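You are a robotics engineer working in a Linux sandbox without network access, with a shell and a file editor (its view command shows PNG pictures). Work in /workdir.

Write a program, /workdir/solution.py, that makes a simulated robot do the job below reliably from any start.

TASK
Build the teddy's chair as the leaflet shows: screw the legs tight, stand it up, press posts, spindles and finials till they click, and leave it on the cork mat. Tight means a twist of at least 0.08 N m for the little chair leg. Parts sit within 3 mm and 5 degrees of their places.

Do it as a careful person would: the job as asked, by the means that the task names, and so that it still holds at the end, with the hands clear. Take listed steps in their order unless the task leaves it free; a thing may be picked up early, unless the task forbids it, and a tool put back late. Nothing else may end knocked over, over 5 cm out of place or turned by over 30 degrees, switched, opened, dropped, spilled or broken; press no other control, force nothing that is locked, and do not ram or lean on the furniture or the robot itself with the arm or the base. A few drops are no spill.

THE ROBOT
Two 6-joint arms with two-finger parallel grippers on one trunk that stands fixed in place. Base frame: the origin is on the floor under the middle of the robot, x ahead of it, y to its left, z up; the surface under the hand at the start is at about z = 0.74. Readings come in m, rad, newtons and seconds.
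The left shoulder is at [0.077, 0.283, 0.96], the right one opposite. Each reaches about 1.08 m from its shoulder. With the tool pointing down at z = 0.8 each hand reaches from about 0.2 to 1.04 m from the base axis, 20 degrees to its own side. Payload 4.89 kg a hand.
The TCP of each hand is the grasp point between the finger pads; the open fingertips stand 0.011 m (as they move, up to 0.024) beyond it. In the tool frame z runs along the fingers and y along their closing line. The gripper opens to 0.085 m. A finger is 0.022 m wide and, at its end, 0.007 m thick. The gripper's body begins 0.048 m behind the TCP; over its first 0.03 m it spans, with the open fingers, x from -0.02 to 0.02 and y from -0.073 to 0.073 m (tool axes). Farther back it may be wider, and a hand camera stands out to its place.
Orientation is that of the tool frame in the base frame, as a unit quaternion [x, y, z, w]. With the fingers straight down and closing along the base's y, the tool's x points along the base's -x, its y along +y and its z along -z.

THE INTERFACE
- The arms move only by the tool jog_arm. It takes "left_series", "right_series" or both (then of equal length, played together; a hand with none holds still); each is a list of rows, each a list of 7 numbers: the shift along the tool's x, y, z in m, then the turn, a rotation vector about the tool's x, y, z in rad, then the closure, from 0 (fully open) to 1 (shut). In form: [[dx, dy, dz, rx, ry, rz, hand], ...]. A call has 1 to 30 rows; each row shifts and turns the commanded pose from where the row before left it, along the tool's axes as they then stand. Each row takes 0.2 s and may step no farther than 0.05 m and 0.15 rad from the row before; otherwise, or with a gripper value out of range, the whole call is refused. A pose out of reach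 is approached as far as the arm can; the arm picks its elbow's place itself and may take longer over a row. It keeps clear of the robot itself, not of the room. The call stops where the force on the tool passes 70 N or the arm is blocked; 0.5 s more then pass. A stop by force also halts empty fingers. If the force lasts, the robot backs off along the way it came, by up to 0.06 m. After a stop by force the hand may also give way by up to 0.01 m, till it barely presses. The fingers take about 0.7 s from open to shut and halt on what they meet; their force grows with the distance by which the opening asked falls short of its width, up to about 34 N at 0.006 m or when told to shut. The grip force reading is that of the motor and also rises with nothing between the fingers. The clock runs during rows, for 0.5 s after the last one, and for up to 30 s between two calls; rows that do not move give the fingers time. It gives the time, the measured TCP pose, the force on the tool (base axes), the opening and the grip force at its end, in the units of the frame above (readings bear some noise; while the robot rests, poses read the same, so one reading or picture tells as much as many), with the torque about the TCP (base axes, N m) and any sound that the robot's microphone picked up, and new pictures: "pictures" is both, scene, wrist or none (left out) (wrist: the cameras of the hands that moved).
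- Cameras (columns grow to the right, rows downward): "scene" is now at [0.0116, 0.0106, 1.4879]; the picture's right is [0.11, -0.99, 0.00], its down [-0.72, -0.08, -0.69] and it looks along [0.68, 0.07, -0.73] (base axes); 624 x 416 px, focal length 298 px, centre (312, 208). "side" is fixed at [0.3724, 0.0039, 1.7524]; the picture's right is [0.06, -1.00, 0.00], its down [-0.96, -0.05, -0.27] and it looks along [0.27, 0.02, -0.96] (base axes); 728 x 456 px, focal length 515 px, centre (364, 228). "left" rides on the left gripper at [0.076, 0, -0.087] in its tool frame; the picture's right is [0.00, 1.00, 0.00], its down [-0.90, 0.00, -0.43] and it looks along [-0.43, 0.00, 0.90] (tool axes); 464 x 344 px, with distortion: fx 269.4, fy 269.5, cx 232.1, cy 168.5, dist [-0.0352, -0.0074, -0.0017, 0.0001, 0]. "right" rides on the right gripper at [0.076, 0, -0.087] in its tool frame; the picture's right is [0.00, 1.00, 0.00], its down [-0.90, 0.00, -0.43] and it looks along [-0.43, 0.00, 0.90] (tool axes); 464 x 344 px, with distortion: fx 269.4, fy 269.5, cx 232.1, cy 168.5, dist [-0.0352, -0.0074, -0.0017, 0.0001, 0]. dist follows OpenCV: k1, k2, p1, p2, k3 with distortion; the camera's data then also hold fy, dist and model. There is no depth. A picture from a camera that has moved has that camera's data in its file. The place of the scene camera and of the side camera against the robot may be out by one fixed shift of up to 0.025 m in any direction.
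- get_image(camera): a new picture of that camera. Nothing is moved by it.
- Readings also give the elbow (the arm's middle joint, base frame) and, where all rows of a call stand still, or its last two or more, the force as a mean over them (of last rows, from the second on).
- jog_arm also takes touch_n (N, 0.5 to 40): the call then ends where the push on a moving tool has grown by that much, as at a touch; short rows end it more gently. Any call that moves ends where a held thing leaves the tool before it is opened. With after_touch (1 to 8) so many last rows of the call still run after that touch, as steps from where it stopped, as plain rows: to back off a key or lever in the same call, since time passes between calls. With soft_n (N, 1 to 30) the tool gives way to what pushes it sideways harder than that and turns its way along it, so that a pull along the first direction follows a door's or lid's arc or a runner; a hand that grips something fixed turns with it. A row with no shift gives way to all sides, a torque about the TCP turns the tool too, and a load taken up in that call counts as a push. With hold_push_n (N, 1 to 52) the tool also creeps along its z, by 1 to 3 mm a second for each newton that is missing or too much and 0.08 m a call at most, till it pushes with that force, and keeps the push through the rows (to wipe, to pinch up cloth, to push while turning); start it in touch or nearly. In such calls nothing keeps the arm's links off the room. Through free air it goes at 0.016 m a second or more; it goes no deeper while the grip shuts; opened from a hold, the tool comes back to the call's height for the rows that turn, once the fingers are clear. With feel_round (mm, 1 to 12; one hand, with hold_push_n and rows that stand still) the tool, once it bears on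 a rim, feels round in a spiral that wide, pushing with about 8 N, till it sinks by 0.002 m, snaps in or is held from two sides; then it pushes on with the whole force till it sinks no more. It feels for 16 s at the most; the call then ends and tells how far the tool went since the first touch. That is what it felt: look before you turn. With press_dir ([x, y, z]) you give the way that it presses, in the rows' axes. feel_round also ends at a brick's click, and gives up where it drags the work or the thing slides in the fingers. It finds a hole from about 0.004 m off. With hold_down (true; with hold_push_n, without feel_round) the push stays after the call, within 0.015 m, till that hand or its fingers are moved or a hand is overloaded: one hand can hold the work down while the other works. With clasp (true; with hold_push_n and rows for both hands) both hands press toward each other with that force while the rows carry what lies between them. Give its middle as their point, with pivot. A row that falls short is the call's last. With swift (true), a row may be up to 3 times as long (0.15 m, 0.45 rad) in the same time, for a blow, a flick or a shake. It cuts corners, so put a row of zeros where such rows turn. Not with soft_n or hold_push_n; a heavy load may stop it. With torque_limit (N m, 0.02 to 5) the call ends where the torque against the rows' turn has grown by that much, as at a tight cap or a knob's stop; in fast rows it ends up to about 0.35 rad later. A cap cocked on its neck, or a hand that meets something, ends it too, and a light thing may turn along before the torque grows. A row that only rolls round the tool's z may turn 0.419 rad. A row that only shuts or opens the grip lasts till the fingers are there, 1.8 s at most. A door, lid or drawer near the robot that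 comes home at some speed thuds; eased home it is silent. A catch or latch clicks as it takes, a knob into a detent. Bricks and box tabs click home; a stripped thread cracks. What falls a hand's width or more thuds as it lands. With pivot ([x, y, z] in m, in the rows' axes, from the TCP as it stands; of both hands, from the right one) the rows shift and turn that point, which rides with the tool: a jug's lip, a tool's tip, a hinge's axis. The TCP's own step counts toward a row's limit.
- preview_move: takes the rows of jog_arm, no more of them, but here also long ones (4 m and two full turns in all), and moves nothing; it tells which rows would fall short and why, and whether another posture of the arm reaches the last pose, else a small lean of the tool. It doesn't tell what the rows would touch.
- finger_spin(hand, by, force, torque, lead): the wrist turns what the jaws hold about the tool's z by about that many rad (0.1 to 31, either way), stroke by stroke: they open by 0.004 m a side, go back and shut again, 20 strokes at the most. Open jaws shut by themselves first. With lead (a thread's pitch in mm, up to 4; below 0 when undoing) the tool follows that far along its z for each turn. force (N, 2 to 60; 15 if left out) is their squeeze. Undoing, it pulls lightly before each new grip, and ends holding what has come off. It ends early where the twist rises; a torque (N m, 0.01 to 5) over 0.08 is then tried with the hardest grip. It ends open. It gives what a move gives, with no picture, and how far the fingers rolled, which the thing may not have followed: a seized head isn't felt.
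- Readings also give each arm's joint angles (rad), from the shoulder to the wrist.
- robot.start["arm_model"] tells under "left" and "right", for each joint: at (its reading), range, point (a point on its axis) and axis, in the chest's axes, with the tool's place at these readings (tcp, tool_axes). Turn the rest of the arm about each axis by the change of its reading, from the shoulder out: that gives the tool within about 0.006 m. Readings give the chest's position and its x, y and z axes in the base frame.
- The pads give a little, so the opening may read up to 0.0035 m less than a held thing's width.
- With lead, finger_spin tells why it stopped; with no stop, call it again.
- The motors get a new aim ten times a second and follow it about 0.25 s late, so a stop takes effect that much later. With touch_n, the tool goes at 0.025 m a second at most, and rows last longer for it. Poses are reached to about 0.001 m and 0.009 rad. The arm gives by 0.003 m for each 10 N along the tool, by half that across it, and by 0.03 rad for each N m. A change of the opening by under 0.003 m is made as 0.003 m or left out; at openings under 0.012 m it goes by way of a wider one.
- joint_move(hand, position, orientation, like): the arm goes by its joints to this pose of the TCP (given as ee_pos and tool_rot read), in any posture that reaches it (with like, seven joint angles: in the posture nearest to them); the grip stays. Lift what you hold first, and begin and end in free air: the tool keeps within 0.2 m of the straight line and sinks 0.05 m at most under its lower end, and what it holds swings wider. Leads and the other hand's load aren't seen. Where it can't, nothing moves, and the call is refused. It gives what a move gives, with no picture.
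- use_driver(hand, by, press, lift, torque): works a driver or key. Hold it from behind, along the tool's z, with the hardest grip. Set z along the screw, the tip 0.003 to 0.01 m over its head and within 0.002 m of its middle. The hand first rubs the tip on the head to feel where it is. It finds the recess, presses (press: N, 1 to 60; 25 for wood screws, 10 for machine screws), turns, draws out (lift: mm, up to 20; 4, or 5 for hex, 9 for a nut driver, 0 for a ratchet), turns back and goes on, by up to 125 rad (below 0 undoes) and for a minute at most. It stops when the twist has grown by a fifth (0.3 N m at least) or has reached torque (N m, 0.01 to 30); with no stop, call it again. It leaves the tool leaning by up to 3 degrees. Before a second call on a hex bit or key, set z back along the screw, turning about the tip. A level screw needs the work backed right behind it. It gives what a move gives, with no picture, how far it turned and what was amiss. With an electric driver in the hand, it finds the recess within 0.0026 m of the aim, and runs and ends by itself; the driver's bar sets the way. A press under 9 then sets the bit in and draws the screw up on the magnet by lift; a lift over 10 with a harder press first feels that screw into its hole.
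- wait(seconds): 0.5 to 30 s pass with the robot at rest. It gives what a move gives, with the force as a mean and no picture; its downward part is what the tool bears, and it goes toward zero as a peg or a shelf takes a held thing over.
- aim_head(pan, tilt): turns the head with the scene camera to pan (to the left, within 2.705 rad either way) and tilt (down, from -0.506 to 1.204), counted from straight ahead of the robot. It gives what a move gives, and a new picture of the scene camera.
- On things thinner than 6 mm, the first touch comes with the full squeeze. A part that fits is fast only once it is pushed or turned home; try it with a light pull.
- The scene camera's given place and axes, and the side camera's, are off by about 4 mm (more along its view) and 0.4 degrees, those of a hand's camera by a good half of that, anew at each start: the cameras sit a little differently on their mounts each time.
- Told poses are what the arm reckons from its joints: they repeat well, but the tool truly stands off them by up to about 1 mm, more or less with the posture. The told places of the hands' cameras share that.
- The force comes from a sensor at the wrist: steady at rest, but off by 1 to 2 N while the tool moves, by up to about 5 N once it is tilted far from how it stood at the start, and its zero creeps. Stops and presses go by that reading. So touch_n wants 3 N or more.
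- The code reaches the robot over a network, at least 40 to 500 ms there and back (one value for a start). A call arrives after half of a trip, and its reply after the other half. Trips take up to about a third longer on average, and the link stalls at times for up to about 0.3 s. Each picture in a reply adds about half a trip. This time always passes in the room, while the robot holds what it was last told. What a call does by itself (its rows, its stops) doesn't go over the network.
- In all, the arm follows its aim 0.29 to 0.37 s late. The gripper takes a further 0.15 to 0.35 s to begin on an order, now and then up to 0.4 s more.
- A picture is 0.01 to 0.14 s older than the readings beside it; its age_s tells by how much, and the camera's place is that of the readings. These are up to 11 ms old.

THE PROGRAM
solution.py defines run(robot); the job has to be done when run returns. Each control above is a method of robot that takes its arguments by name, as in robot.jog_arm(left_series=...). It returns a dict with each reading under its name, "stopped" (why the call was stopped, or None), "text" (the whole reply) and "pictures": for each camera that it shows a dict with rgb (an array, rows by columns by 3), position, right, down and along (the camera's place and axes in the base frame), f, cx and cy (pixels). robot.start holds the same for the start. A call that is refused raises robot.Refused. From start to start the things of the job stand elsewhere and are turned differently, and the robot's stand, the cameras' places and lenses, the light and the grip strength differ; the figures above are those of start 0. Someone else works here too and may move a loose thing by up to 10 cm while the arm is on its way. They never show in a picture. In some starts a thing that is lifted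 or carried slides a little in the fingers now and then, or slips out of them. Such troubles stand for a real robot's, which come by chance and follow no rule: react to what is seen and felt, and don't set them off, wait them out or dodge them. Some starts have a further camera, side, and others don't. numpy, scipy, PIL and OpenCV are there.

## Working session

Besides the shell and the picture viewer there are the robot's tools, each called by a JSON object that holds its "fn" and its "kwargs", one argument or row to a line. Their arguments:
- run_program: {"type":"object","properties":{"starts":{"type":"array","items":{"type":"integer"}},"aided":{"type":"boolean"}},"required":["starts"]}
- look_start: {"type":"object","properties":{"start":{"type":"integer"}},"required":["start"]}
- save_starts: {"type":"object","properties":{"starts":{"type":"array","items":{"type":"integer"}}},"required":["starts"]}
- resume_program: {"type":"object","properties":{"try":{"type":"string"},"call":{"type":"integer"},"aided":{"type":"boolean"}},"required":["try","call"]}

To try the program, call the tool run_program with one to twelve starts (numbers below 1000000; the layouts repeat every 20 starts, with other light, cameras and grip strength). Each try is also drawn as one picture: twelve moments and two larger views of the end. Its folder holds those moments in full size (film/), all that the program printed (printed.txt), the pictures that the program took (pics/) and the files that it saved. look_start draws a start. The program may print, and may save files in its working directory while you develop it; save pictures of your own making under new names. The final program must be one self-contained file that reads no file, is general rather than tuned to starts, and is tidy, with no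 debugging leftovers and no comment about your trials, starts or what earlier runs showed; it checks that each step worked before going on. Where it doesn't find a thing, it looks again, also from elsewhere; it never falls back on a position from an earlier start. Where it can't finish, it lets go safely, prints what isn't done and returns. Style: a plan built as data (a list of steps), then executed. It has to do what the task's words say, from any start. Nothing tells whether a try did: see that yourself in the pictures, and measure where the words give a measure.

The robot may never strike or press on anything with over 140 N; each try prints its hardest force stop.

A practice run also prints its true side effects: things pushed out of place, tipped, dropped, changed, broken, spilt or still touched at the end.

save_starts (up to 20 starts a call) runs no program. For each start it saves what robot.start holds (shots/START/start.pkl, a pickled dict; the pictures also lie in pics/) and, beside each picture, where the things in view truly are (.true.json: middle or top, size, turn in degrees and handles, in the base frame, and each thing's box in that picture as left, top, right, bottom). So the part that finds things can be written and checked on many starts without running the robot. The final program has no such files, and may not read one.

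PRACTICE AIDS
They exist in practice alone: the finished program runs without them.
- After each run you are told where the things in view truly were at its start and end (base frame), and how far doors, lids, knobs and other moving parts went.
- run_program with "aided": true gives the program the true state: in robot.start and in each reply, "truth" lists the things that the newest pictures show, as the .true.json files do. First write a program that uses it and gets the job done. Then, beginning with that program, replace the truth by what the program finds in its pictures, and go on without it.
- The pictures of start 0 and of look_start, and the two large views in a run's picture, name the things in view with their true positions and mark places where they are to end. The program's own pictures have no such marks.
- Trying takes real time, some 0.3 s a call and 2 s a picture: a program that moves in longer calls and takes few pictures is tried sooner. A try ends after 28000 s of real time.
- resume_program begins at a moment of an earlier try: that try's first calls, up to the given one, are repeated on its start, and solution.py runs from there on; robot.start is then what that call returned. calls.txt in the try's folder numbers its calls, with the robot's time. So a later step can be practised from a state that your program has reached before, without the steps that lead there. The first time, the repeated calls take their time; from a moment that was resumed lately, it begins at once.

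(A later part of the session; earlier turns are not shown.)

{"fn": "resume_program", "kwargs": {
  "try": "028_start48",
  "call": 58,
  "aided": true
}}

```text
start 48: the program ran to its end; ended at 132 s after 0 calls; force stops 0; side effects: none; picture: runs/036_start48/film.png
truly, at the start (base frame, m): cork mat top [0.744, -0.089, 0.744], turned -73.0 degrees; little chair seat middle [0.744, -0.089, 0.753], turned 107.0 degrees; armrest middle [0.778, 0.192, 0.773], turned -98.0 degrees; armrest middle [0.7, 0.292, 0.773], turned -8.0 degrees; top rail middle [0.63, -0.405, 0.777], turned -90.0 degrees; little chair leg middle [0.834, 0.309, 0.818], turned -98.0 degrees; little chair leg middle [0.825, 0.244, 0.818], turned -98.0 degrees; little chair leg middle [0.769, 0.317, 0.818], turned -98.0 degrees; little chair leg middle [0.761, 0.253, 0.818], turned -98.0 degrees; back post middle [0.81, -0.345, 0.824], turned -90.0 degrees; back post middle [0.81, -0.465, 0.824], turned -90.0 degrees; short arm post middle [0.695, -0.345, 0.789], turned -90.0 degrees; short arm post middle [0.695, -0.465, 0.789], turned -90.0 degrees; back spindle middle [0.753, -0.345, 0.821], turned -90.0 degrees; back spindle middle [0.78, -0.405, 0.821], turned -90.0 degrees; back spindle middle [0.753, -0.465, 0.821], turned -90.0 degrees
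truly, at the end (base frame, m): cork mat top [0.744, -0.089, 0.744], turned -73.0 degrees; little chair seat middle [0.744, -0.089, 0.753], turned 107.0 degrees; armrest middle [0.778, 0.192, 0.773], turned -98.0 degrees; top rail middle [0.63, -0.405, 0.777], turned -90.0 degrees; little chair leg middle [0.834, 0.309, 0.818], turned -98.0 degrees; little chair leg middle [0.825, 0.244, 0.818], turned -98.0 degrees; little chair leg middle [0.769, 0.317, 0.818], turned -98.0 degrees; little chair leg middle [0.69, -0.055, 0.824], turned 82.0 degrees; back post middle [0.81, -0.345, 0.824], turned -90.0 degrees; back post middle [0.81, -0.465, 0.824], turned -90.0 degrees; short arm post middle [0.695, -0.345, 0.789], turned -90.0 degrees; short arm post middle [0.695, -0.465, 0.789], turned -90.0 degrees; back spindle middle [0.753, -0.345, 0.821], turned -90.0 degrees; back spindle middle [0.78, -0.405, 0.821], turned -90.0 degrees; back spindle middle [0.753, -0.465, 0.821], turned -90.0 degrees; finial middle [0.639, 0.234, 0.772], turned -98.0 degrees
['left_ee_pos: [0.6898, -0.0545, 0.8503]', 'left_tool_rot: [0.917, -0.398, -0.001, 0.001]', 'left_force: [-0.4, -0.1, -0.9]', 'left_ft_torque: [0.03, -0.07, 0.01]', 'left_gripper_width: 0.03', 'left_grip_force: 0.1', "left joints allow a turn about the tool's z of: [5.76, -0.175]"] None
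```

{"fn": "resume_program", "kwargs": {
  "try": "028_start48",
  "call": 59,
  "aided": true
}}

```text
start 48: the program ran to its end; ended at 134 s after 0 calls; force stops 0; side effects: wc leg3 is still touched; picture: runs/037_start48/film.png
truly, at the start (base frame, m): cork mat top [0.744, -0.089, 0.744], turned -73.0 degrees; little chair seat middle [0.744, -0.089, 0.753], turned 107.0 degrees; armrest middle [0.778, 0.192, 0.773], turned -98.0 degrees; armrest middle [0.7, 0.292, 0.773], turned -8.0 degrees; top rail middle [0.63, -0.405, 0.777], turned -90.0 degrees; little chair leg middle [0.834, 0.309, 0.818], turned -98.0 degrees; little chair leg middle [0.825, 0.244, 0.818], turned -98.0 degrees; little chair leg middle [0.769, 0.317, 0.818], turned -98.0 degrees; little chair leg middle [0.761, 0.253, 0.818], turned -98.0 degrees; back post middle [0.81, -0.345, 0.824], turned -90.0 degrees; back post middle [0.81, -0.465, 0.824], turned -90.0 degrees; short arm post middle [0.695, -0.345, 0.789], turned -90.0 degrees; short arm post middle [0.695, -0.465, 0.789], turned -90.0 degrees; back spindle middle [0.753, -0.345, 0.821], turned -90.0 degrees; back spindle middle [0.78, -0.405, 0.821], turned -90.0 degrees; back spindle middle [0.753, -0.465, 0.821], turned -90.0 degrees
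truly, at the end (base frame, m): cork mat top [0.727, -0.129, 0.744], turned -74.0 degrees; little chair seat middle [0.724, -0.002, 0.757], turned -167.0 degrees; armrest middle [0.778, 0.192, 0.773], turned -98.0 degrees; top rail middle [0.63, -0.405, 0.777], turned -90.0 degrees; little chair leg middle [0.834, 0.309, 0.818], turned -98.0 degrees; little chair leg middle [0.825, 0.244, 0.818], turned -98.0 degrees; little chair leg middle [0.769, 0.317, 0.818], turned -98.0 degrees; little chair leg middle [0.688, -0.054, 0.829], turned 75.0 degrees; back post middle [0.81, -0.345, 0.824], turned -90.0 degrees; back post middle [0.81, -0.465, 0.824], turned -90.0 degrees; short arm post middle [0.695, -0.345, 0.789], turned -90.0 degrees; short arm post middle [0.695, -0.465, 0.789], turned -90.0 degrees; back spindle middle [0.753, -0.345, 0.821], turned -90.0 degrees; back spindle middle [0.78, -0.405, 0.821], turned -90.0 degrees; back spindle middle [0.753, -0.465, 0.821], turned -90.0 degrees; finial middle [0.639, 0.234, 0.772], turned -98.0 degrees
['left_ee_pos: [0.6898, -0.0545, 0.8504]', 'left_tool_rot: [0.917, -0.398, -0.002, 0.004]', 'left_force: [-0.1, -0.1, -0.1]', 'left_ft_torque: [-0.13, 0.07, 0.01]', 'left_gripper_width: 0.0208', 'left_grip_force: 29.7', "left joints allow a turn about the tool's z of: [5.76, -0.175]"] None
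```

```bash
cd /workdir && cp tmp/clean_028.py solution.py; ls runs/028_start51/pics/*.png | sed 's/.*\///; s/.png//' | tr '\n' ' '; grep -n wait runs/028_start51/calls.txt | awk 'NR%2' | tr '\n' ';'
```

```text
000_left 000_right 000_scene 000_side 003_scene 006_right 009_right 011_right 014_right 017_right 019_right 022_right 026_left 029_left 031_left 034_left 037_left 039_left 042_left 044_left 056_left 098_left 1002_right 1005_right 1007_right 1009_right 1011_right 1013_right 1015_right 1017_right 1019_right 1022_right 1027_right 1029_right 1031_right 1034_right 1041_right 1045_left 1047_left 1049_left 1051_left 1053_left 1055_left 1058_right 1060_right 1062_right 1064_right 1066_right 1068_right 106_left 1071_left 1073_left 1076_right 1079_right 1082_left 1084_left 1095_left 1098_left 1101_right 1104_left 1106_left 1108_left 1110_left 1112_left 1114_left 1117_right 1119_right 1121_right 1123_right 1125_right 1127_right 1129_right 1132_right 1136_left 1138_left 1140_left 1143_left 1156_right 1159_left 1161_left 1163_left 1165_left 1167_left 1169_left 1172_right 1174_right 1176_right 1178_right 1180_right 1182_right 1184_right 1186_right 1188_right 1192_right 1195_right 1198_right 146_left 153_left 191_left 198_left 244_right 268_right 270_right 280_right 293_right 300_right 313_right 320_right 333_right 343_right 357_left 367_left 371_left 400_left 412_right 415_left 417_left 419_left 421_left 423_left 426_left 429_right 431_right 433_right 435_right 437_right 439_right 443_left 446_left 460_right 463_left 465_left 467_left 469_left 471_left 473_left 476_right 478_right 480_right 482_right 484_right 487_right 490_left 493_left 502_left 505_left 513_right 515_right 525_right 529_right 551_right 562_right 574_right 581_right 592_right 599_right 612_right 619_right 630_right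 641_left 643_left 647_right 650_left 652_left 654_left 656_left 658_left 660_left 663_right 665_right 667_right 669_right 671_right 673_right 676_right 678_right 680_right 685_right 690_right 693_right 698_right 701_right 709_right 711_right 715_right 718_left 720_left 722_left 724_left 726_left 728_left 731_right 733_right 735_right 737_right 739_right 741_right 744_right 747_right 750_left 752_left 759_right 762_left 764_left 766_left 768_left 770_left 772_left 775_right 777_right 779_right 782_right 784_right 786_right 788_right 793_right 797_left 800_left 813_right 816_left 818_left 820_left 822_left 824_left 826_left 829_right 831_right 833_right 835_right 837_right 839_right 841_right 843_right 846_right 849_right 853_left 856_left 859_right 862_right 869_right 872_left 874_left 876_left 878_left 881_left 883_left 886_right 888_right 890_right 892_right 894_right 896_right 899_left 901_left 904_right 907_right 910_right 914_right 917_left 919_left 934_left 936_left 939_right 942_left 944_left 946_left 948_left 950_left 952_left 955_right 957_right 960_right 962_right 964_right 966_right 969_left 972_left 986_right 989_left 991_left 993_left 995_left 997_left 999_left 359:359 817.5 s wait;404:404 954.5 s wait;445:445 1069.5 s wait;569:569 1352.7 s wait;643:643 1558.0 s wait;692:692 1693.5 s wait;746:746 1845.9 s wait;799:799 2010.5 s wait;861:861 2194.1 s wait;914:914 2340.6 s wait;967:967 2495.1 s wait;1018:1018 2650.0 s wait;1080:1080 2832.0 s wait;1127:1127 2971.1 s wait;
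```

View /workdir/runs/028_start51/film.png

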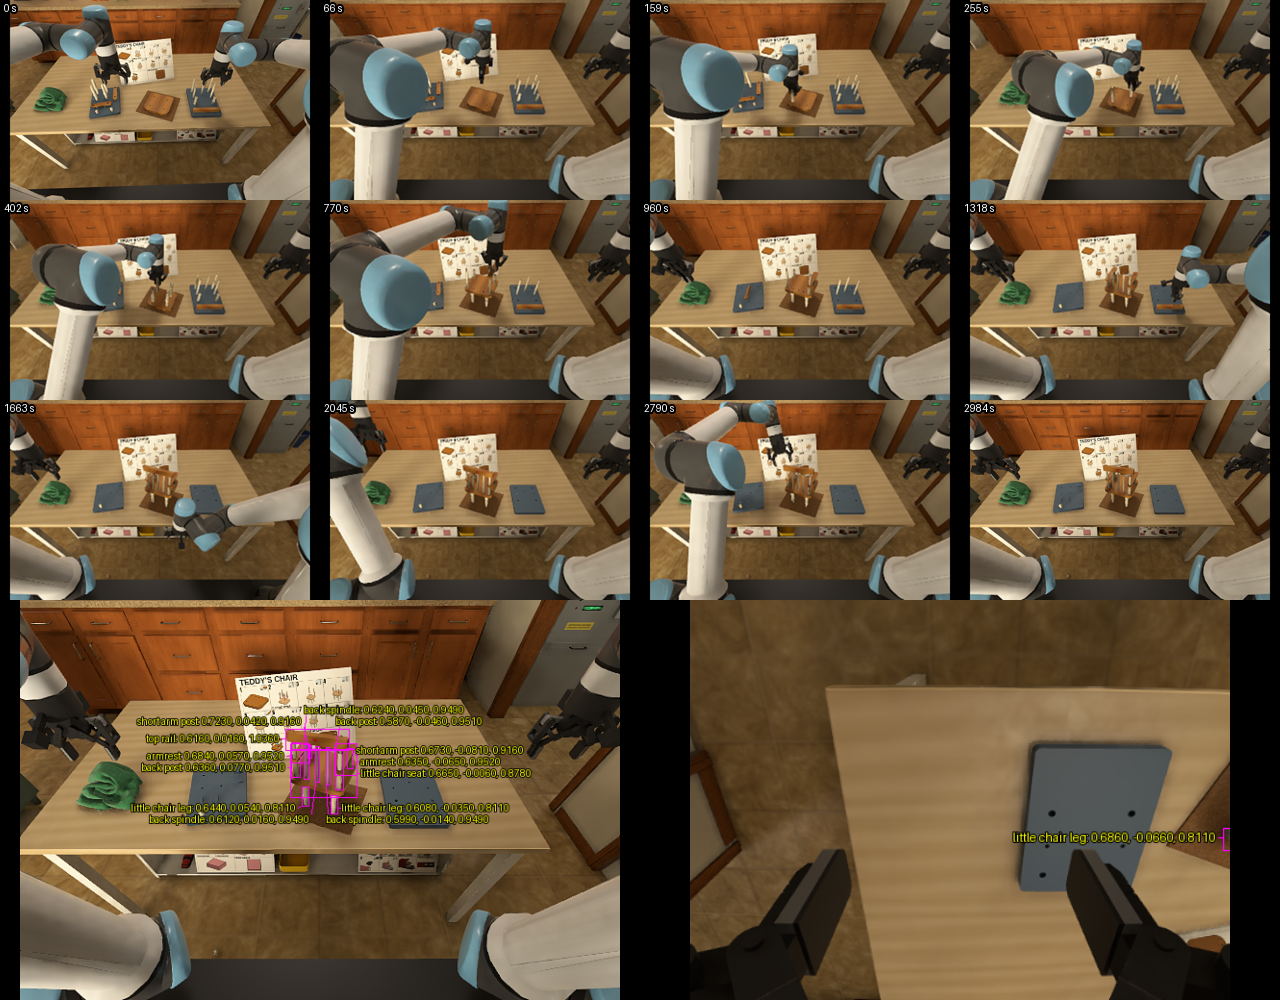

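```bash
cd /workdir && ls dev tmp | head -100 && wc -l dev/p*.py && cat runs/028_start51/printed.txt | tail -40
```

```text
dev:
ba1.py
build.sh
cases.py
devtools.py
e1.py
e10.py
e11.py
e12.py
e13.py
e14.py
e15.py
e16.py
e17.py
e2.py
e3.py
e4.py
e5.py
e6.py
e7.py
e8.py
e9.py
ed.py
final.py
lib0.py
lint.py
mont.py
off.py
old
p1_vision.py
p2_arm.py
p3_parts.py
p4_bench.py
p4z_scan.py
p5_search.py
p5z_mover.py
p6_handling.py
p7_fitting.py
p8_job.py
profs.py
profs2.py
reach.py
show.sh
slides.py
t1.py
views.py
vis.py

tmp:
a.png
a.txt
ax1.py
ax2.py
b.png
b.txt
c1.py
c1.txt
c2.txt
c3a.txt
c3b.txt
cases.pkl
clean.py
clean_028.py
cov.py
cov2.py
cov3.py
cova.txt
covb.txt
dbg1.py
dbg2.py
drops.py
e1.py
e2.py
e3.py
e4.py
e5.py
e6.py
exp1.py
exp2.py
f1.py
h1.py
h2.py
h3.py
held.pkl
held_views.py
l1.py
l2.py
leaflets.pkl
lf1.py
lf2.py
lf3.py
lf4.py
m48.png
mem1.py
moved.py
moved2.py
n1.py
o.png
o1.txt
o2.txt
   505 dev/p1_vision.py
   311 dev/p2_arm.py
   177 dev/p3_parts.py
   225 dev/p4_bench.py
   171 dev/p4z_scan.py
   125 dev/p5_search.py
    97 dev/p5z_mover.py
   416 dev/p6_handling.py
   226 dev/p7_fitting.py
   196 dev/p8_job.py
    14 dev/profs.py
     8 dev/profs2.py
  2471 total
put on part 10 (armrest): the left hand lost what it held
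put on part 10 (armrest): the left hand lost what it held
put on part 10 (armrest): something is in the way of the armrest
put on part 14 (top rail): the top rail did not go in
press in part 15 (finial): the finial lies where no hand gets at it
press in part 15 (finial): the finial is not to be found
press in part 15 (finial): the right arm does not get to [ 0.224 -0.375  0.799]: out of reach
press in part 15 (finial): the finial is not to be found
press in part 15 (finial): the hand did not get a good hold of the finial
press in part 15 (finial): the right arm does not get to [ 0.211 -0.37   0.797]: out of reach
press in part 15 (finial): the finial is not to be found
press in part 15 (finial): the left arm does not get to [0.711 0.09  0.955]: it bears on something
press in part 15 (finial): the right arm does not get to [ 0.196 -0.389  0.797]: out of reach
press in part 15 (finial): the finial is not to be found
Not done: press in part 15 (finial); press in part 16 (finial); look the chair over
```

```bash
cd /workdir && cat dev/p7_fitting.py
```

```text
# ---------------------------------------------------------------- fitting a part

STROKE, SLOW_STROKE = 2.8, 1.3
THREAD_TURN, FREE_TURN, THREAD_DEPTH = 25.1, 24.3, 4 * MM
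TIGHT_TWIST = 0.13
SNAP_DEPTH = 2 * MM


class Fitter(Handler):
    """Puts parts on the chair."""

    def tool_at_home(self, part):
        return self.seat @ part.home @ self.arms[part.hand].held.inverse()

    def follow_load(self, arm, view):
        """Sees how the part now sits in the fingers."""
        kind, frame = arm.load.kind, view.tool @ arm.held
        if kind is LEG:
            fit = fit_outline([view], Model.of(LEG_COLLAR_SHAPE), frame, SHIFT, (2.5, 1.5, 1))
            log("collar", fit.share, (fit.frame.origin - frame.origin) / MM)
            frame = fit.frame if fit.share > 0.5 else frame
        elif not kind.round:
            model = Model.of(kind.shape)
            frame, _ = search_outline([view], model, [frame], grid(24 * MM, 0, 0, step=MM) @ frame.axes.T)
            fit = fit_outline([view], model, frame, (0, 1, 4, 5), (3, 1.5, 1))
            log("held", round(fit.share, 2), fit.shares, arm.held.origin / MM, (view.tool @ arm.held).local(fit.frame.origin) / MM, fit.frame.angle_to(frame))
            check(fit.share > 0.45, f"the {kind.name} does not sit well in the hand")
            if kind is ARMREST:
                frame = fit_outline([view], Model.of(kind.shape, groups=slice(2, 4)), fit.frame, SHIFT, (1, 0.8)).frame
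            else:
                slide = (view.tool @ arm.held).local(fit.frame.origin) * [1, 0, 0]
                frame = view.tool @ arm.held @ Frame(slide * (abs(slide[0]) > 1.5 * MM))
        arm.held = view.tool.inverse() @ frame
        truth(arm)

    def bring(self, part):
        """Holds the part a little over its place, with both freshly seen; gives the force in free air."""
        arm, kind = self.arms[part.hand], part.kind
        for _ in range(2):
            self.carry(arm, arm.within_reach(self.tool_at_home(part).raised(kind.lead + kind.slack)))
            view = arm.look()
            if self.follow_seat(arm, view):
                break
        else:
            raise Trouble("the seat is not seen well enough")
        self.follow_load(arm, view)
        free, above = arm.reading("force")[2], self.tool_at_home(part).raised(kind.lead + 5 * MM)
        arm.move(arm.within_reach(above.raised(kind.slack - 8 * MM)), pace=0.02)
        if not arm.creep_to(above, touch=4, pace=2.5 * MM):
            arm.settle(above, arm.held.origin, 0.35 * MM if kind is LEG else 0.6 * MM, tries=8)
        return free

    def set_in(self, part, rest):
        """Brings the part and lowers it until it rests about so high over its place, or clicks."""
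        arm, clicks = self.arms[part.hand], self.body.clicks
        free = self.bring(part)
        home = self.tool_at_home(part).origin[2]

        def is_in():
            return self.body.clicks > clicks or touched and arm.tool.origin[2] < home + rest + 2.5 * MM

        touched = arm.reading("force")[2] > free + 4 or arm.lower_to(home - 3 * MM)
        log("touch", touched, (arm.tool.origin - self.tool_at_home(part).origin) / MM)
        if arm.misses and touched and not is_in() and arm.tool.origin[2] < home + part.kind.lead + 3 * MM:
            arm.play([arm.row()] * 6, hold_push_n=8, feel_round=3)
            log("felt", (arm.tool.origin - self.tool_at_home(part).origin) / MM)
        if not is_in():
            self.gauge(part)
            raise Trouble(f"the {part.kind.name} did not go in")
        return free

    def gauge(self, part):
        """Touches down beside the part's place, to feel how far it sticks out of the fingers."""
        arm, kind = self.arms[part.hand], part.kind
        home = self.tool_at_home(part)
        if kind.round:
            aside = self.seat.axes @ unit(part.home.origin * ([0, -1, 0] if kind is FINIAL else [-1, -1, 0]))
            contact = home.origin[2] - kind.shape.bottom
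        else:
            aside, contact = (self.seat @ part.home).axes[:, 0], home.origin[2] + kind.lead
        arm.slide(UP * (max(contact - arm.tool.origin[2], 0) + 20 * MM), 4 * MM)
        arm.slide(aside * 14 * MM, 6 * MM)
        if arm.lower_to(home.origin[2] - 12 * MM):
            slide = arm.tool.origin[2] - contact
            log("gauge", slide / MM)
            if abs(slide) > 1.5 * MM:
                arm.held = arm.held.raised(slide)

    def take_by_leg(self, arm, leg, yaw):
        """Grips a leg of the upturned chair, with the tool so turned against the seat."""
        grip = Frame(leg.home(LEG.grip.origin), pointing_down(yaw))
        arm.aim_opening(45 * MM)
        view = self.look_from(arm, arm.within_reach((self.seat @ grip).raised(85 * MM)))
        check(self.follow_seat(arm, view), "the seat has moved")
        arm.move((self.seat @ grip).raised(70 * MM), pace=0.025)
        check(not arm.creep_to(self.seat @ grip, touch=6), "something is in the way of a leg")
        arm.settle(self.seat @ grip)
        return abs(arm.grip(0) - LEG.width) < 2.5 * MM

    def screw_in(self, part):
        """Turns a leg in, stroke by stroke and the last of it slowly, until the twist stops the hand."""
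        self.fetch(part)
        arm = self.arms[part.hand]
        if part.fitted:
            held = self.take_by_leg(arm, part, 0)
        else:
            self.set_in(part, THREAD_DEPTH)
            part.fitted, part.turned, arm.load, held = True, 0.0, None, True
        home = self.seat @ part.home @ LEG.grip
        for _ in range(10):
            if not held:
                part.stray, part.fitted, part.lost = self.frame_of(part), False, True
                raise Trouble("a leg did not stay in its hole")
            start = arm.roll
            fast = np.clip(FREE_TURN - part.turned, 0, abs(STROKE - start))
            slow = min(abs(STROKE - start) - fast, SLOW_STROKE)
            stopped = arm.play(arm.rolling(fast) + arm.rolling(slow, 0.08), hold_push_n=9,
                               torque_limit=TIGHT_TWIST)["stopped"]
            part.turned += arm.roll - start
            log("turned", round(part.turned, 2), (arm.tool.origin - home.origin) / MM, arm.reading("ft_torque"), stopped)
            if stopped and arm.tool.origin[2] < home.origin[2] + 2 * MM:
                if part.turned > FREE_TURN + 0.5 or not fast:
                    return self.let_go(arm, part)
                part.turned = max(part.turned, FREE_TURN)
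            arm.grip(30 * MM)
            arm.play([arm.row()] + arm.rolling(-STROKE - arm.roll))
            rise = THREAD_DEPTH * max(0, 1 - part.turned / THREAD_TURN)
            arm.settle(Frame(home.origin + UP * rise, pointing_down(arm.tool.yaw)))
            held = abs(arm.grip(0) - LEG.width) < 2.5 * MM
        raise Trouble("a leg did not come tight")

    def press_in(self, part):
        """Presses the part until it clicks: by the grip, then with shut fingers on its top."""
        self.fetch(part)
        arm, clicks = self.arms[part.hand], self.body.clicks
        if not part.fitted:
            free = self.set_in(part, SNAP_DEPTH)
            self.press(arm, (13, 21), clicks, free)
            part.fitted = True
            self.let_go(arm, part)
        if self.body.clicks == clicks:
            top = part.home @ part.kind.grip.at_height(part.kind.shape.top + FINGER_REACH)
            arm.aim_opening(40 * MM)
            view = self.look_from(arm, arm.within_reach((self.seat @ top).raised(16 * MM)))
            check(self.follow_seat(arm, view), "the chair has moved")
            top = self.seat @ top
            arm.grip(0)
            arm.move(top.raised(8 * MM))
            arm.settle(top.raised(8 * MM))
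            free = arm.reading("force")[2]
            if not arm.lower_to(top.origin[2] - 4 * MM):
                part.stray, part.fitted, part.lost = self.frame_of(part), False, True
                raise Trouble(f"the {part.kind.name} is not in its place")
            self.press(arm, (25, 33, 42, 52), clicks, free)
            arm.slide(UP * 20 * MM, 10 * MM)
        check(self.body.clicks > clicks, f"the {part.kind.name} did not click")

    def press(self, arm, forces, clicks, free):
        for force in forces:
            if self.body.clicks > clicks:
                break
            arm.push(force)
            log("push", force, arm.tool.origin / MM, arm.reading("force"))
        arm.ease_off(free)

    def thread_on(self, part):
        """Lowers an armrest over its back post, aiming through its hole, and onto its arm post."""
        self.fetch(part)
        if part.fitted:
            return
        arm = self.arms[part.hand]
        self.bring(part)
        post = self.seat @ part.home @ Frame(BIG_HOLE - UP * ARMREST_HEIGHT)

        def over(height, aside=(0, 0)):
            return post @ Frame([*aside, height] - BIG_HOLE) @ arm.held.inverse()

        def height():
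            return post.local(arm.tool(hole))[2]

        hole = arm.held(BIG_HOLE)
        arm.lower_to(over(140 * MM).origin[2], touch=3)
        view = arm.look()
        self.follow_load(arm, view)
        hole = arm.held(BIG_HOLE)
        peg = Model.of(POST_HEAD_SHAPE, [(ARMREST_SHAPE, view.tool @ arm.held)])
        fit = fit_outline([view], peg, post, SHIFT, (1.5, 1, 0.8))
        log("peg", round(fit.share, 2), post.local(fit.frame.origin) / MM)
        if fit.share > 0.6 and post.distance_to(fit.frame) < 1.5 * MM:
            post = fit.frame
        arm.lower_to(over(RAIL_HEIGHT + 3 * MM).origin[2], touch=3)
        angles = np.radians(np.arange(0, 360, 60))
        for aside in [(0, 0), (0, 0), *0.6 * MM * np.c_[np.cos(angles), np.sin(angles)]]:
            arm.settle(over(RAIL_HEIGHT + 2.5 * MM, aside), hole, 0.25 * MM, tries=10)
            free, blocked = arm.upward_force(), False
            while height() > RAIL_HEIGHT - 2.5 * MM and not blocked:
                blocked = arm.upward_force(0.8 * MM) - free > 1.2
                trace("step", post.local(arm.tool(hole)) / MM)
            log("thread", post.local(arm.tool(hole)) / MM, blocked)
            if not blocked:
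                break
            arm.slide(UP * 2.5 * MM, 3 * MM)
        for _ in range(0 if blocked else 3):
            arm.lower_to(over(ARMREST_HEIGHT - 3 * MM).origin[2], touch=3, pace=2 * MM)
            log("down", post.local(arm.tool(hole)) / MM, arm.reading("force")[2] - free)
            if height() < ARMREST_HEIGHT + 2 * MM:
                break
        else:
            self.gauge(part)
            raise Trouble("an armrest did not go down onto its posts")
        self.press(arm, (8,), self.body.clicks, free)
        part.fitted = True
        self.let_go(arm, part)

    def lay_on(self, part):
        """Sets the top rail onto the posts and spindles."""
        self.fetch(part)
        if part.fitted:
            return
        arm = self.arms[part.hand]
        free = self.set_in(part, 0.0)
        self.press(arm, (10,), self.body.clicks, free)
        part.fitted = True
        self.let_go(arm, part)
```

```bash
cd /workdir && cat dev/p8_job.py
```

```text
# ---------------------------------------------------------------- moving the whole chair

ELBOW_UP = [0.0, 0.0, 0.0, 1.8, 1.8, 1.57, 0.0]
HAND_LEVEL = [0.0, 0.0, 0.0, 2.0, 0.4, -1.57, 1.57]
LEVEL_STATION = np.array([0.55, 0.35, PARKING_HEIGHT])
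SEAT_EDGE = mm(45, 0, -9)


class Job(Fitter):
    """Moves and turns the chair, looks it over, and puts things right after trouble."""

    def draw_near(self):
        """Brings the seat nearer where the left arm could not work at all of its holes."""
        arm, place = self.left, self.seat
        far = min(self.parts[:4], key=lambda leg: arm.spare_reach(place(leg.home.origin)))
        hover = place @ far.home @ LEG.grip.raised(LEG.lead + 25 * MM)
        shift = arm.within_reach(hover, 12 * MM).origin - hover.origin
        if np.linalg.norm(shift) < 3 * MM:
            return
        check(self.take_by_leg(arm, self.parts[0], 40), "the hand did not get a good hold of a leg")
        self.carry_chair(arm, self.seat.shifted(shift), 8 * MM)
        self.release_chair(arm)

    def standing_place(self):
        """Where on the mat both arms reach the standing chair, its back toward the robot."""
        shifts = grid(60 * MM, 60 * MM, 0, step=5 * MM)
        places = []
        for yaw in range(145, 190, 5):
            chair = Frame.level(self.mat.origin + UP * (LEG_SHAPE.top + SEAT_THICKNESS), yaw)
            spare = np.min([self.arms[part.hand].spare_reach(
                chair(part.home.origin) + UP * (part.kind.hold + part.kind.lead + 22 * MM) + shifts)
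                for part in self.parts[4:]], axis=0)
            merit = self.border(chair, shifts) + 3 * np.minimum(spare - 14 * MM, 0) - abs(yaw - 165) * 0.2 * MM
            places.append((merit.max(), chair.shifted(shifts[np.argmax(merit)])))
        return max(places, key=lambda place: place[0])[1]

    def lift_by_leg(self, hanging):
        """The right hand takes the upturned chair by a front leg and brings it to this frame."""
        arm, options = self.right, []
        for leg, side, change in itertools.product(self.parts[0:3:2], (90, -90), (0, -360)):
            yaw = np.degrees(np.arctan2(*leg.home.origin[1::-1])) + side
            change += (hanging.yaw - self.seat.yaw) % 360
            grip = Frame(leg.home(LEG.grip.origin), pointing_down(yaw))
            start, end = (arm.posture(seat @ grip) for seat in (self.seat, hanging))
            twists = start.twist, start.twist + change + wrap(end.twist - start.twist - change)
            options.append((np.abs(twists).max() + 180 * (min(start.spare, end.spare) < 10 * MM), leg, yaw, change))
        _, leg, yaw, change = min(options, key=lambda option: option[0])
        log("hang", yaw, change)
        check(self.take_by_leg(arm, leg, yaw), "the hand did not get a good hold of a leg")
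        self.left.swing_to(Frame(LEVEL_STATION, pointing_down(-20, 90) @ turn("z", 90)), HAND_LEVEL)
        self.lift_chair(arm, 30 * MM)
        start = self.seat.at_height(hanging.origin[2])
        arm.move(*[Frame.level(start.origin + share * (hanging.origin - start.origin), start.yaw + share * change)
                   @ arm.held.inverse() for share in np.linspace(0, 1, 7)], pace=0.025)

    def stand_up(self):
        """The right hand lifts the chair by a leg; the left takes the seat's edge and turns it over."""
        left, right = self.left, self.right
        if not self.standing:
            chair = self.place = self.standing_place()
            hanging = chair.at_height(0.88)
            self.lift_by_leg(hanging)
            edge = Frame(hanging(SEAT_EDGE), pointing_down(chair.yaw - 180, 90) @ turn("z", 90))
            left.aim_opening(60 * MM)
            left.move(edge.backed(0.1).at_height(PARKING_HEIGHT), edge.backed(0.1))
            check(not right.is_empty, "the right hand lost the chair")
            left.move(edge, pace=0.02)
            check(abs(left.grip(0) - SEAT_THICKNESS) < 2.5 * MM, "the left hand did not get hold of the seat")
            log("grip", left.opening, left.reading("force"), right.reading("force")); truth()
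            left.has_chair, left.held, right.has_chair = True, edge.inverse() @ hanging @ OTHER_FACE, False
            right.grip(45 * MM)
            right.back_off(80 * MM)
            self.park(right)
            left.move(edge.at_height(0.93), pace=0.02)
            left.play([left.row(spin=(0, 0, np.pi / 20))] * 20)
            log("rolled", left.opening); truth()
            above = (chair @ left.held.inverse()).raised(10 * MM)
            left.move(above, pace=0.02)
            left.settle(above, tolerance=MM)
            self.standing = True
            self.lower_chair(left, chair)
            self.release_chair(left)
            self.swing_upright(left)
        self.find_seat(right)

    def swing_upright(self, arm):
        """Brings the level hand back to its usual posture."""
        rolled = 90 * np.sign(arm.tool.axes[2, 1] * (pointing_down(0, 90) @ turn("z", 90))[2, 1])
        arm.move(arm.tool.at_height(max(PARKING_HEIGHT, self.skyline() + 0.1)),
                 Frame(LEVEL_STATION, pointing_down(-20, 90) @ turn("z", rolled)))
        arm.swing_to(Frame([0.5, 0.5, PARKING_HEIGHT], pointing_down()), ELBOW_UP)

    def inspect(self):
        """Sees that the chair stands in its place on the mat, and takes the hands clear."""
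        self.follow_seat(self.left, self.view_seat(self.left))
        if not self.is_in_place():
            self.put_chair_back()
            self.follow_seat(self.left, self.view_seat(self.left))
        self.park(self.left)
        truth()
        check(self.border(self.seat)[0] > 0, "the chair does not stand on the mat")

    def recover(self):
        """Takes stock after trouble and gets the hands clear; a chair held at rest stays held."""
        for arm in sorted(self.arms.values(), key=lambda arm: bool(arm.load or arm.has_chair)):
            arm.rest()
            arm.misses += 1
            if arm.load and arm.is_empty:
                arm.load.stray, arm.load.lost, arm.load = self.frame_of(arm.load), True, None
            if arm.has_chair:
                chair = arm.tool @ arm.held
                if self.standing and not (arm.is_empty or arm.is_flipped) and chair.distance_to(self.seat) < 8 * MM:
                    continue
                self.seat = Frame.level(chair.origin, chair.yaw).at_height(self.seat.origin[2])
                if not arm.is_empty:
                    arm.lower_to(TABLE, pace=3 * MM)
                arm.has_chair = False
            self.withdraw(arm)

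    def withdraw(self, arm):
        if not arm.load and arm.closure > 0.99:
            arm.grip(arm.opening + 14 * MM)
        if arm.is_flipped:
            arm.back_off(90 * MM)
            self.swing_upright(arm)
        elif not arm.load and arm.tool.tilt < 170:
            arm.back_off(70 * MM)
        if self.seat and self.clear_height(arm) > arm.tool.origin[2]:
            arm.move(arm.tool.raised(20 * MM), arm.within_reach(arm.tool.at_height(self.clear_height(arm))), pace=0.015)

    def stand_down(self):
        """Puts down whatever the hands have, and takes them clear."""
        for arm in self.arms.values():
            if arm.load:
                self.lay_aside(arm)
        if self.chair_holder():
            self.put_chair_back()
        for arm in self.arms.values():
            self.park(arm)


# ---------------------------------------------------------------- the plan

Step = namedtuple("Step", "name action arguments")
ATTEMPTS = 10


def make_plan(job):
    ways = {LEG: ("screw in", job.screw_in), ARMREST: ("put on", job.thread_on), RAIL: ("put on", job.lay_on)}
    fitting = []
    for number, part in enumerate(job.parts, 1):
        verb, action = ways.get(part.kind, ("press in", job.press_in))
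        fitting.append(Step(f"{verb} part {number} ({part.kind.name})", action, (part,)))
    return [
        Step("find the mat and the trays", job.survey, ()),
        Step("set up the right camera", job.calibrate, ("right",)),
        Step("find the right tray", job.find_tray, ("right",)),
        Step("set up the left camera", job.calibrate, ("left",)),
        Step("find the left tray", job.find_tray, ("left",)),
        fitting[0],
        Step("bring the seat within reach", job.draw_near, ()),
        *fitting[1:4],
        Step("stand the chair up", job.stand_up, ()),
        *fitting[4:],
        Step("look the chair over", job.inspect, ()),
    ]


def carry_out(job, step, troubled=False):
    """Tries the step until it has worked; tells whether it did."""
    for arm in job.arms.values():
        arm.dead_ends = []
    for _ in range(ATTEMPTS):
        try:
            if troubled:
                job.recover()
            step.action(*step.arguments)
            return True
        except Trouble as trouble:
            troubled = True
            print(f"{step.name}: {trouble}")
            log("TROUBLE"); truth(wide=True)
    return False


def run(robot):
    job = Job(robot)
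    plan = make_plan(job)
    for index, step in enumerate(plan):
        if not carry_out(job, step):
            carry_out(job, Step("let go", job.stand_down, ()), troubled=True)
            print("Not done:", "; ".join(step.name for step in plan[index:]))
            return
    print("The chair is built and stands on the mat.")
```

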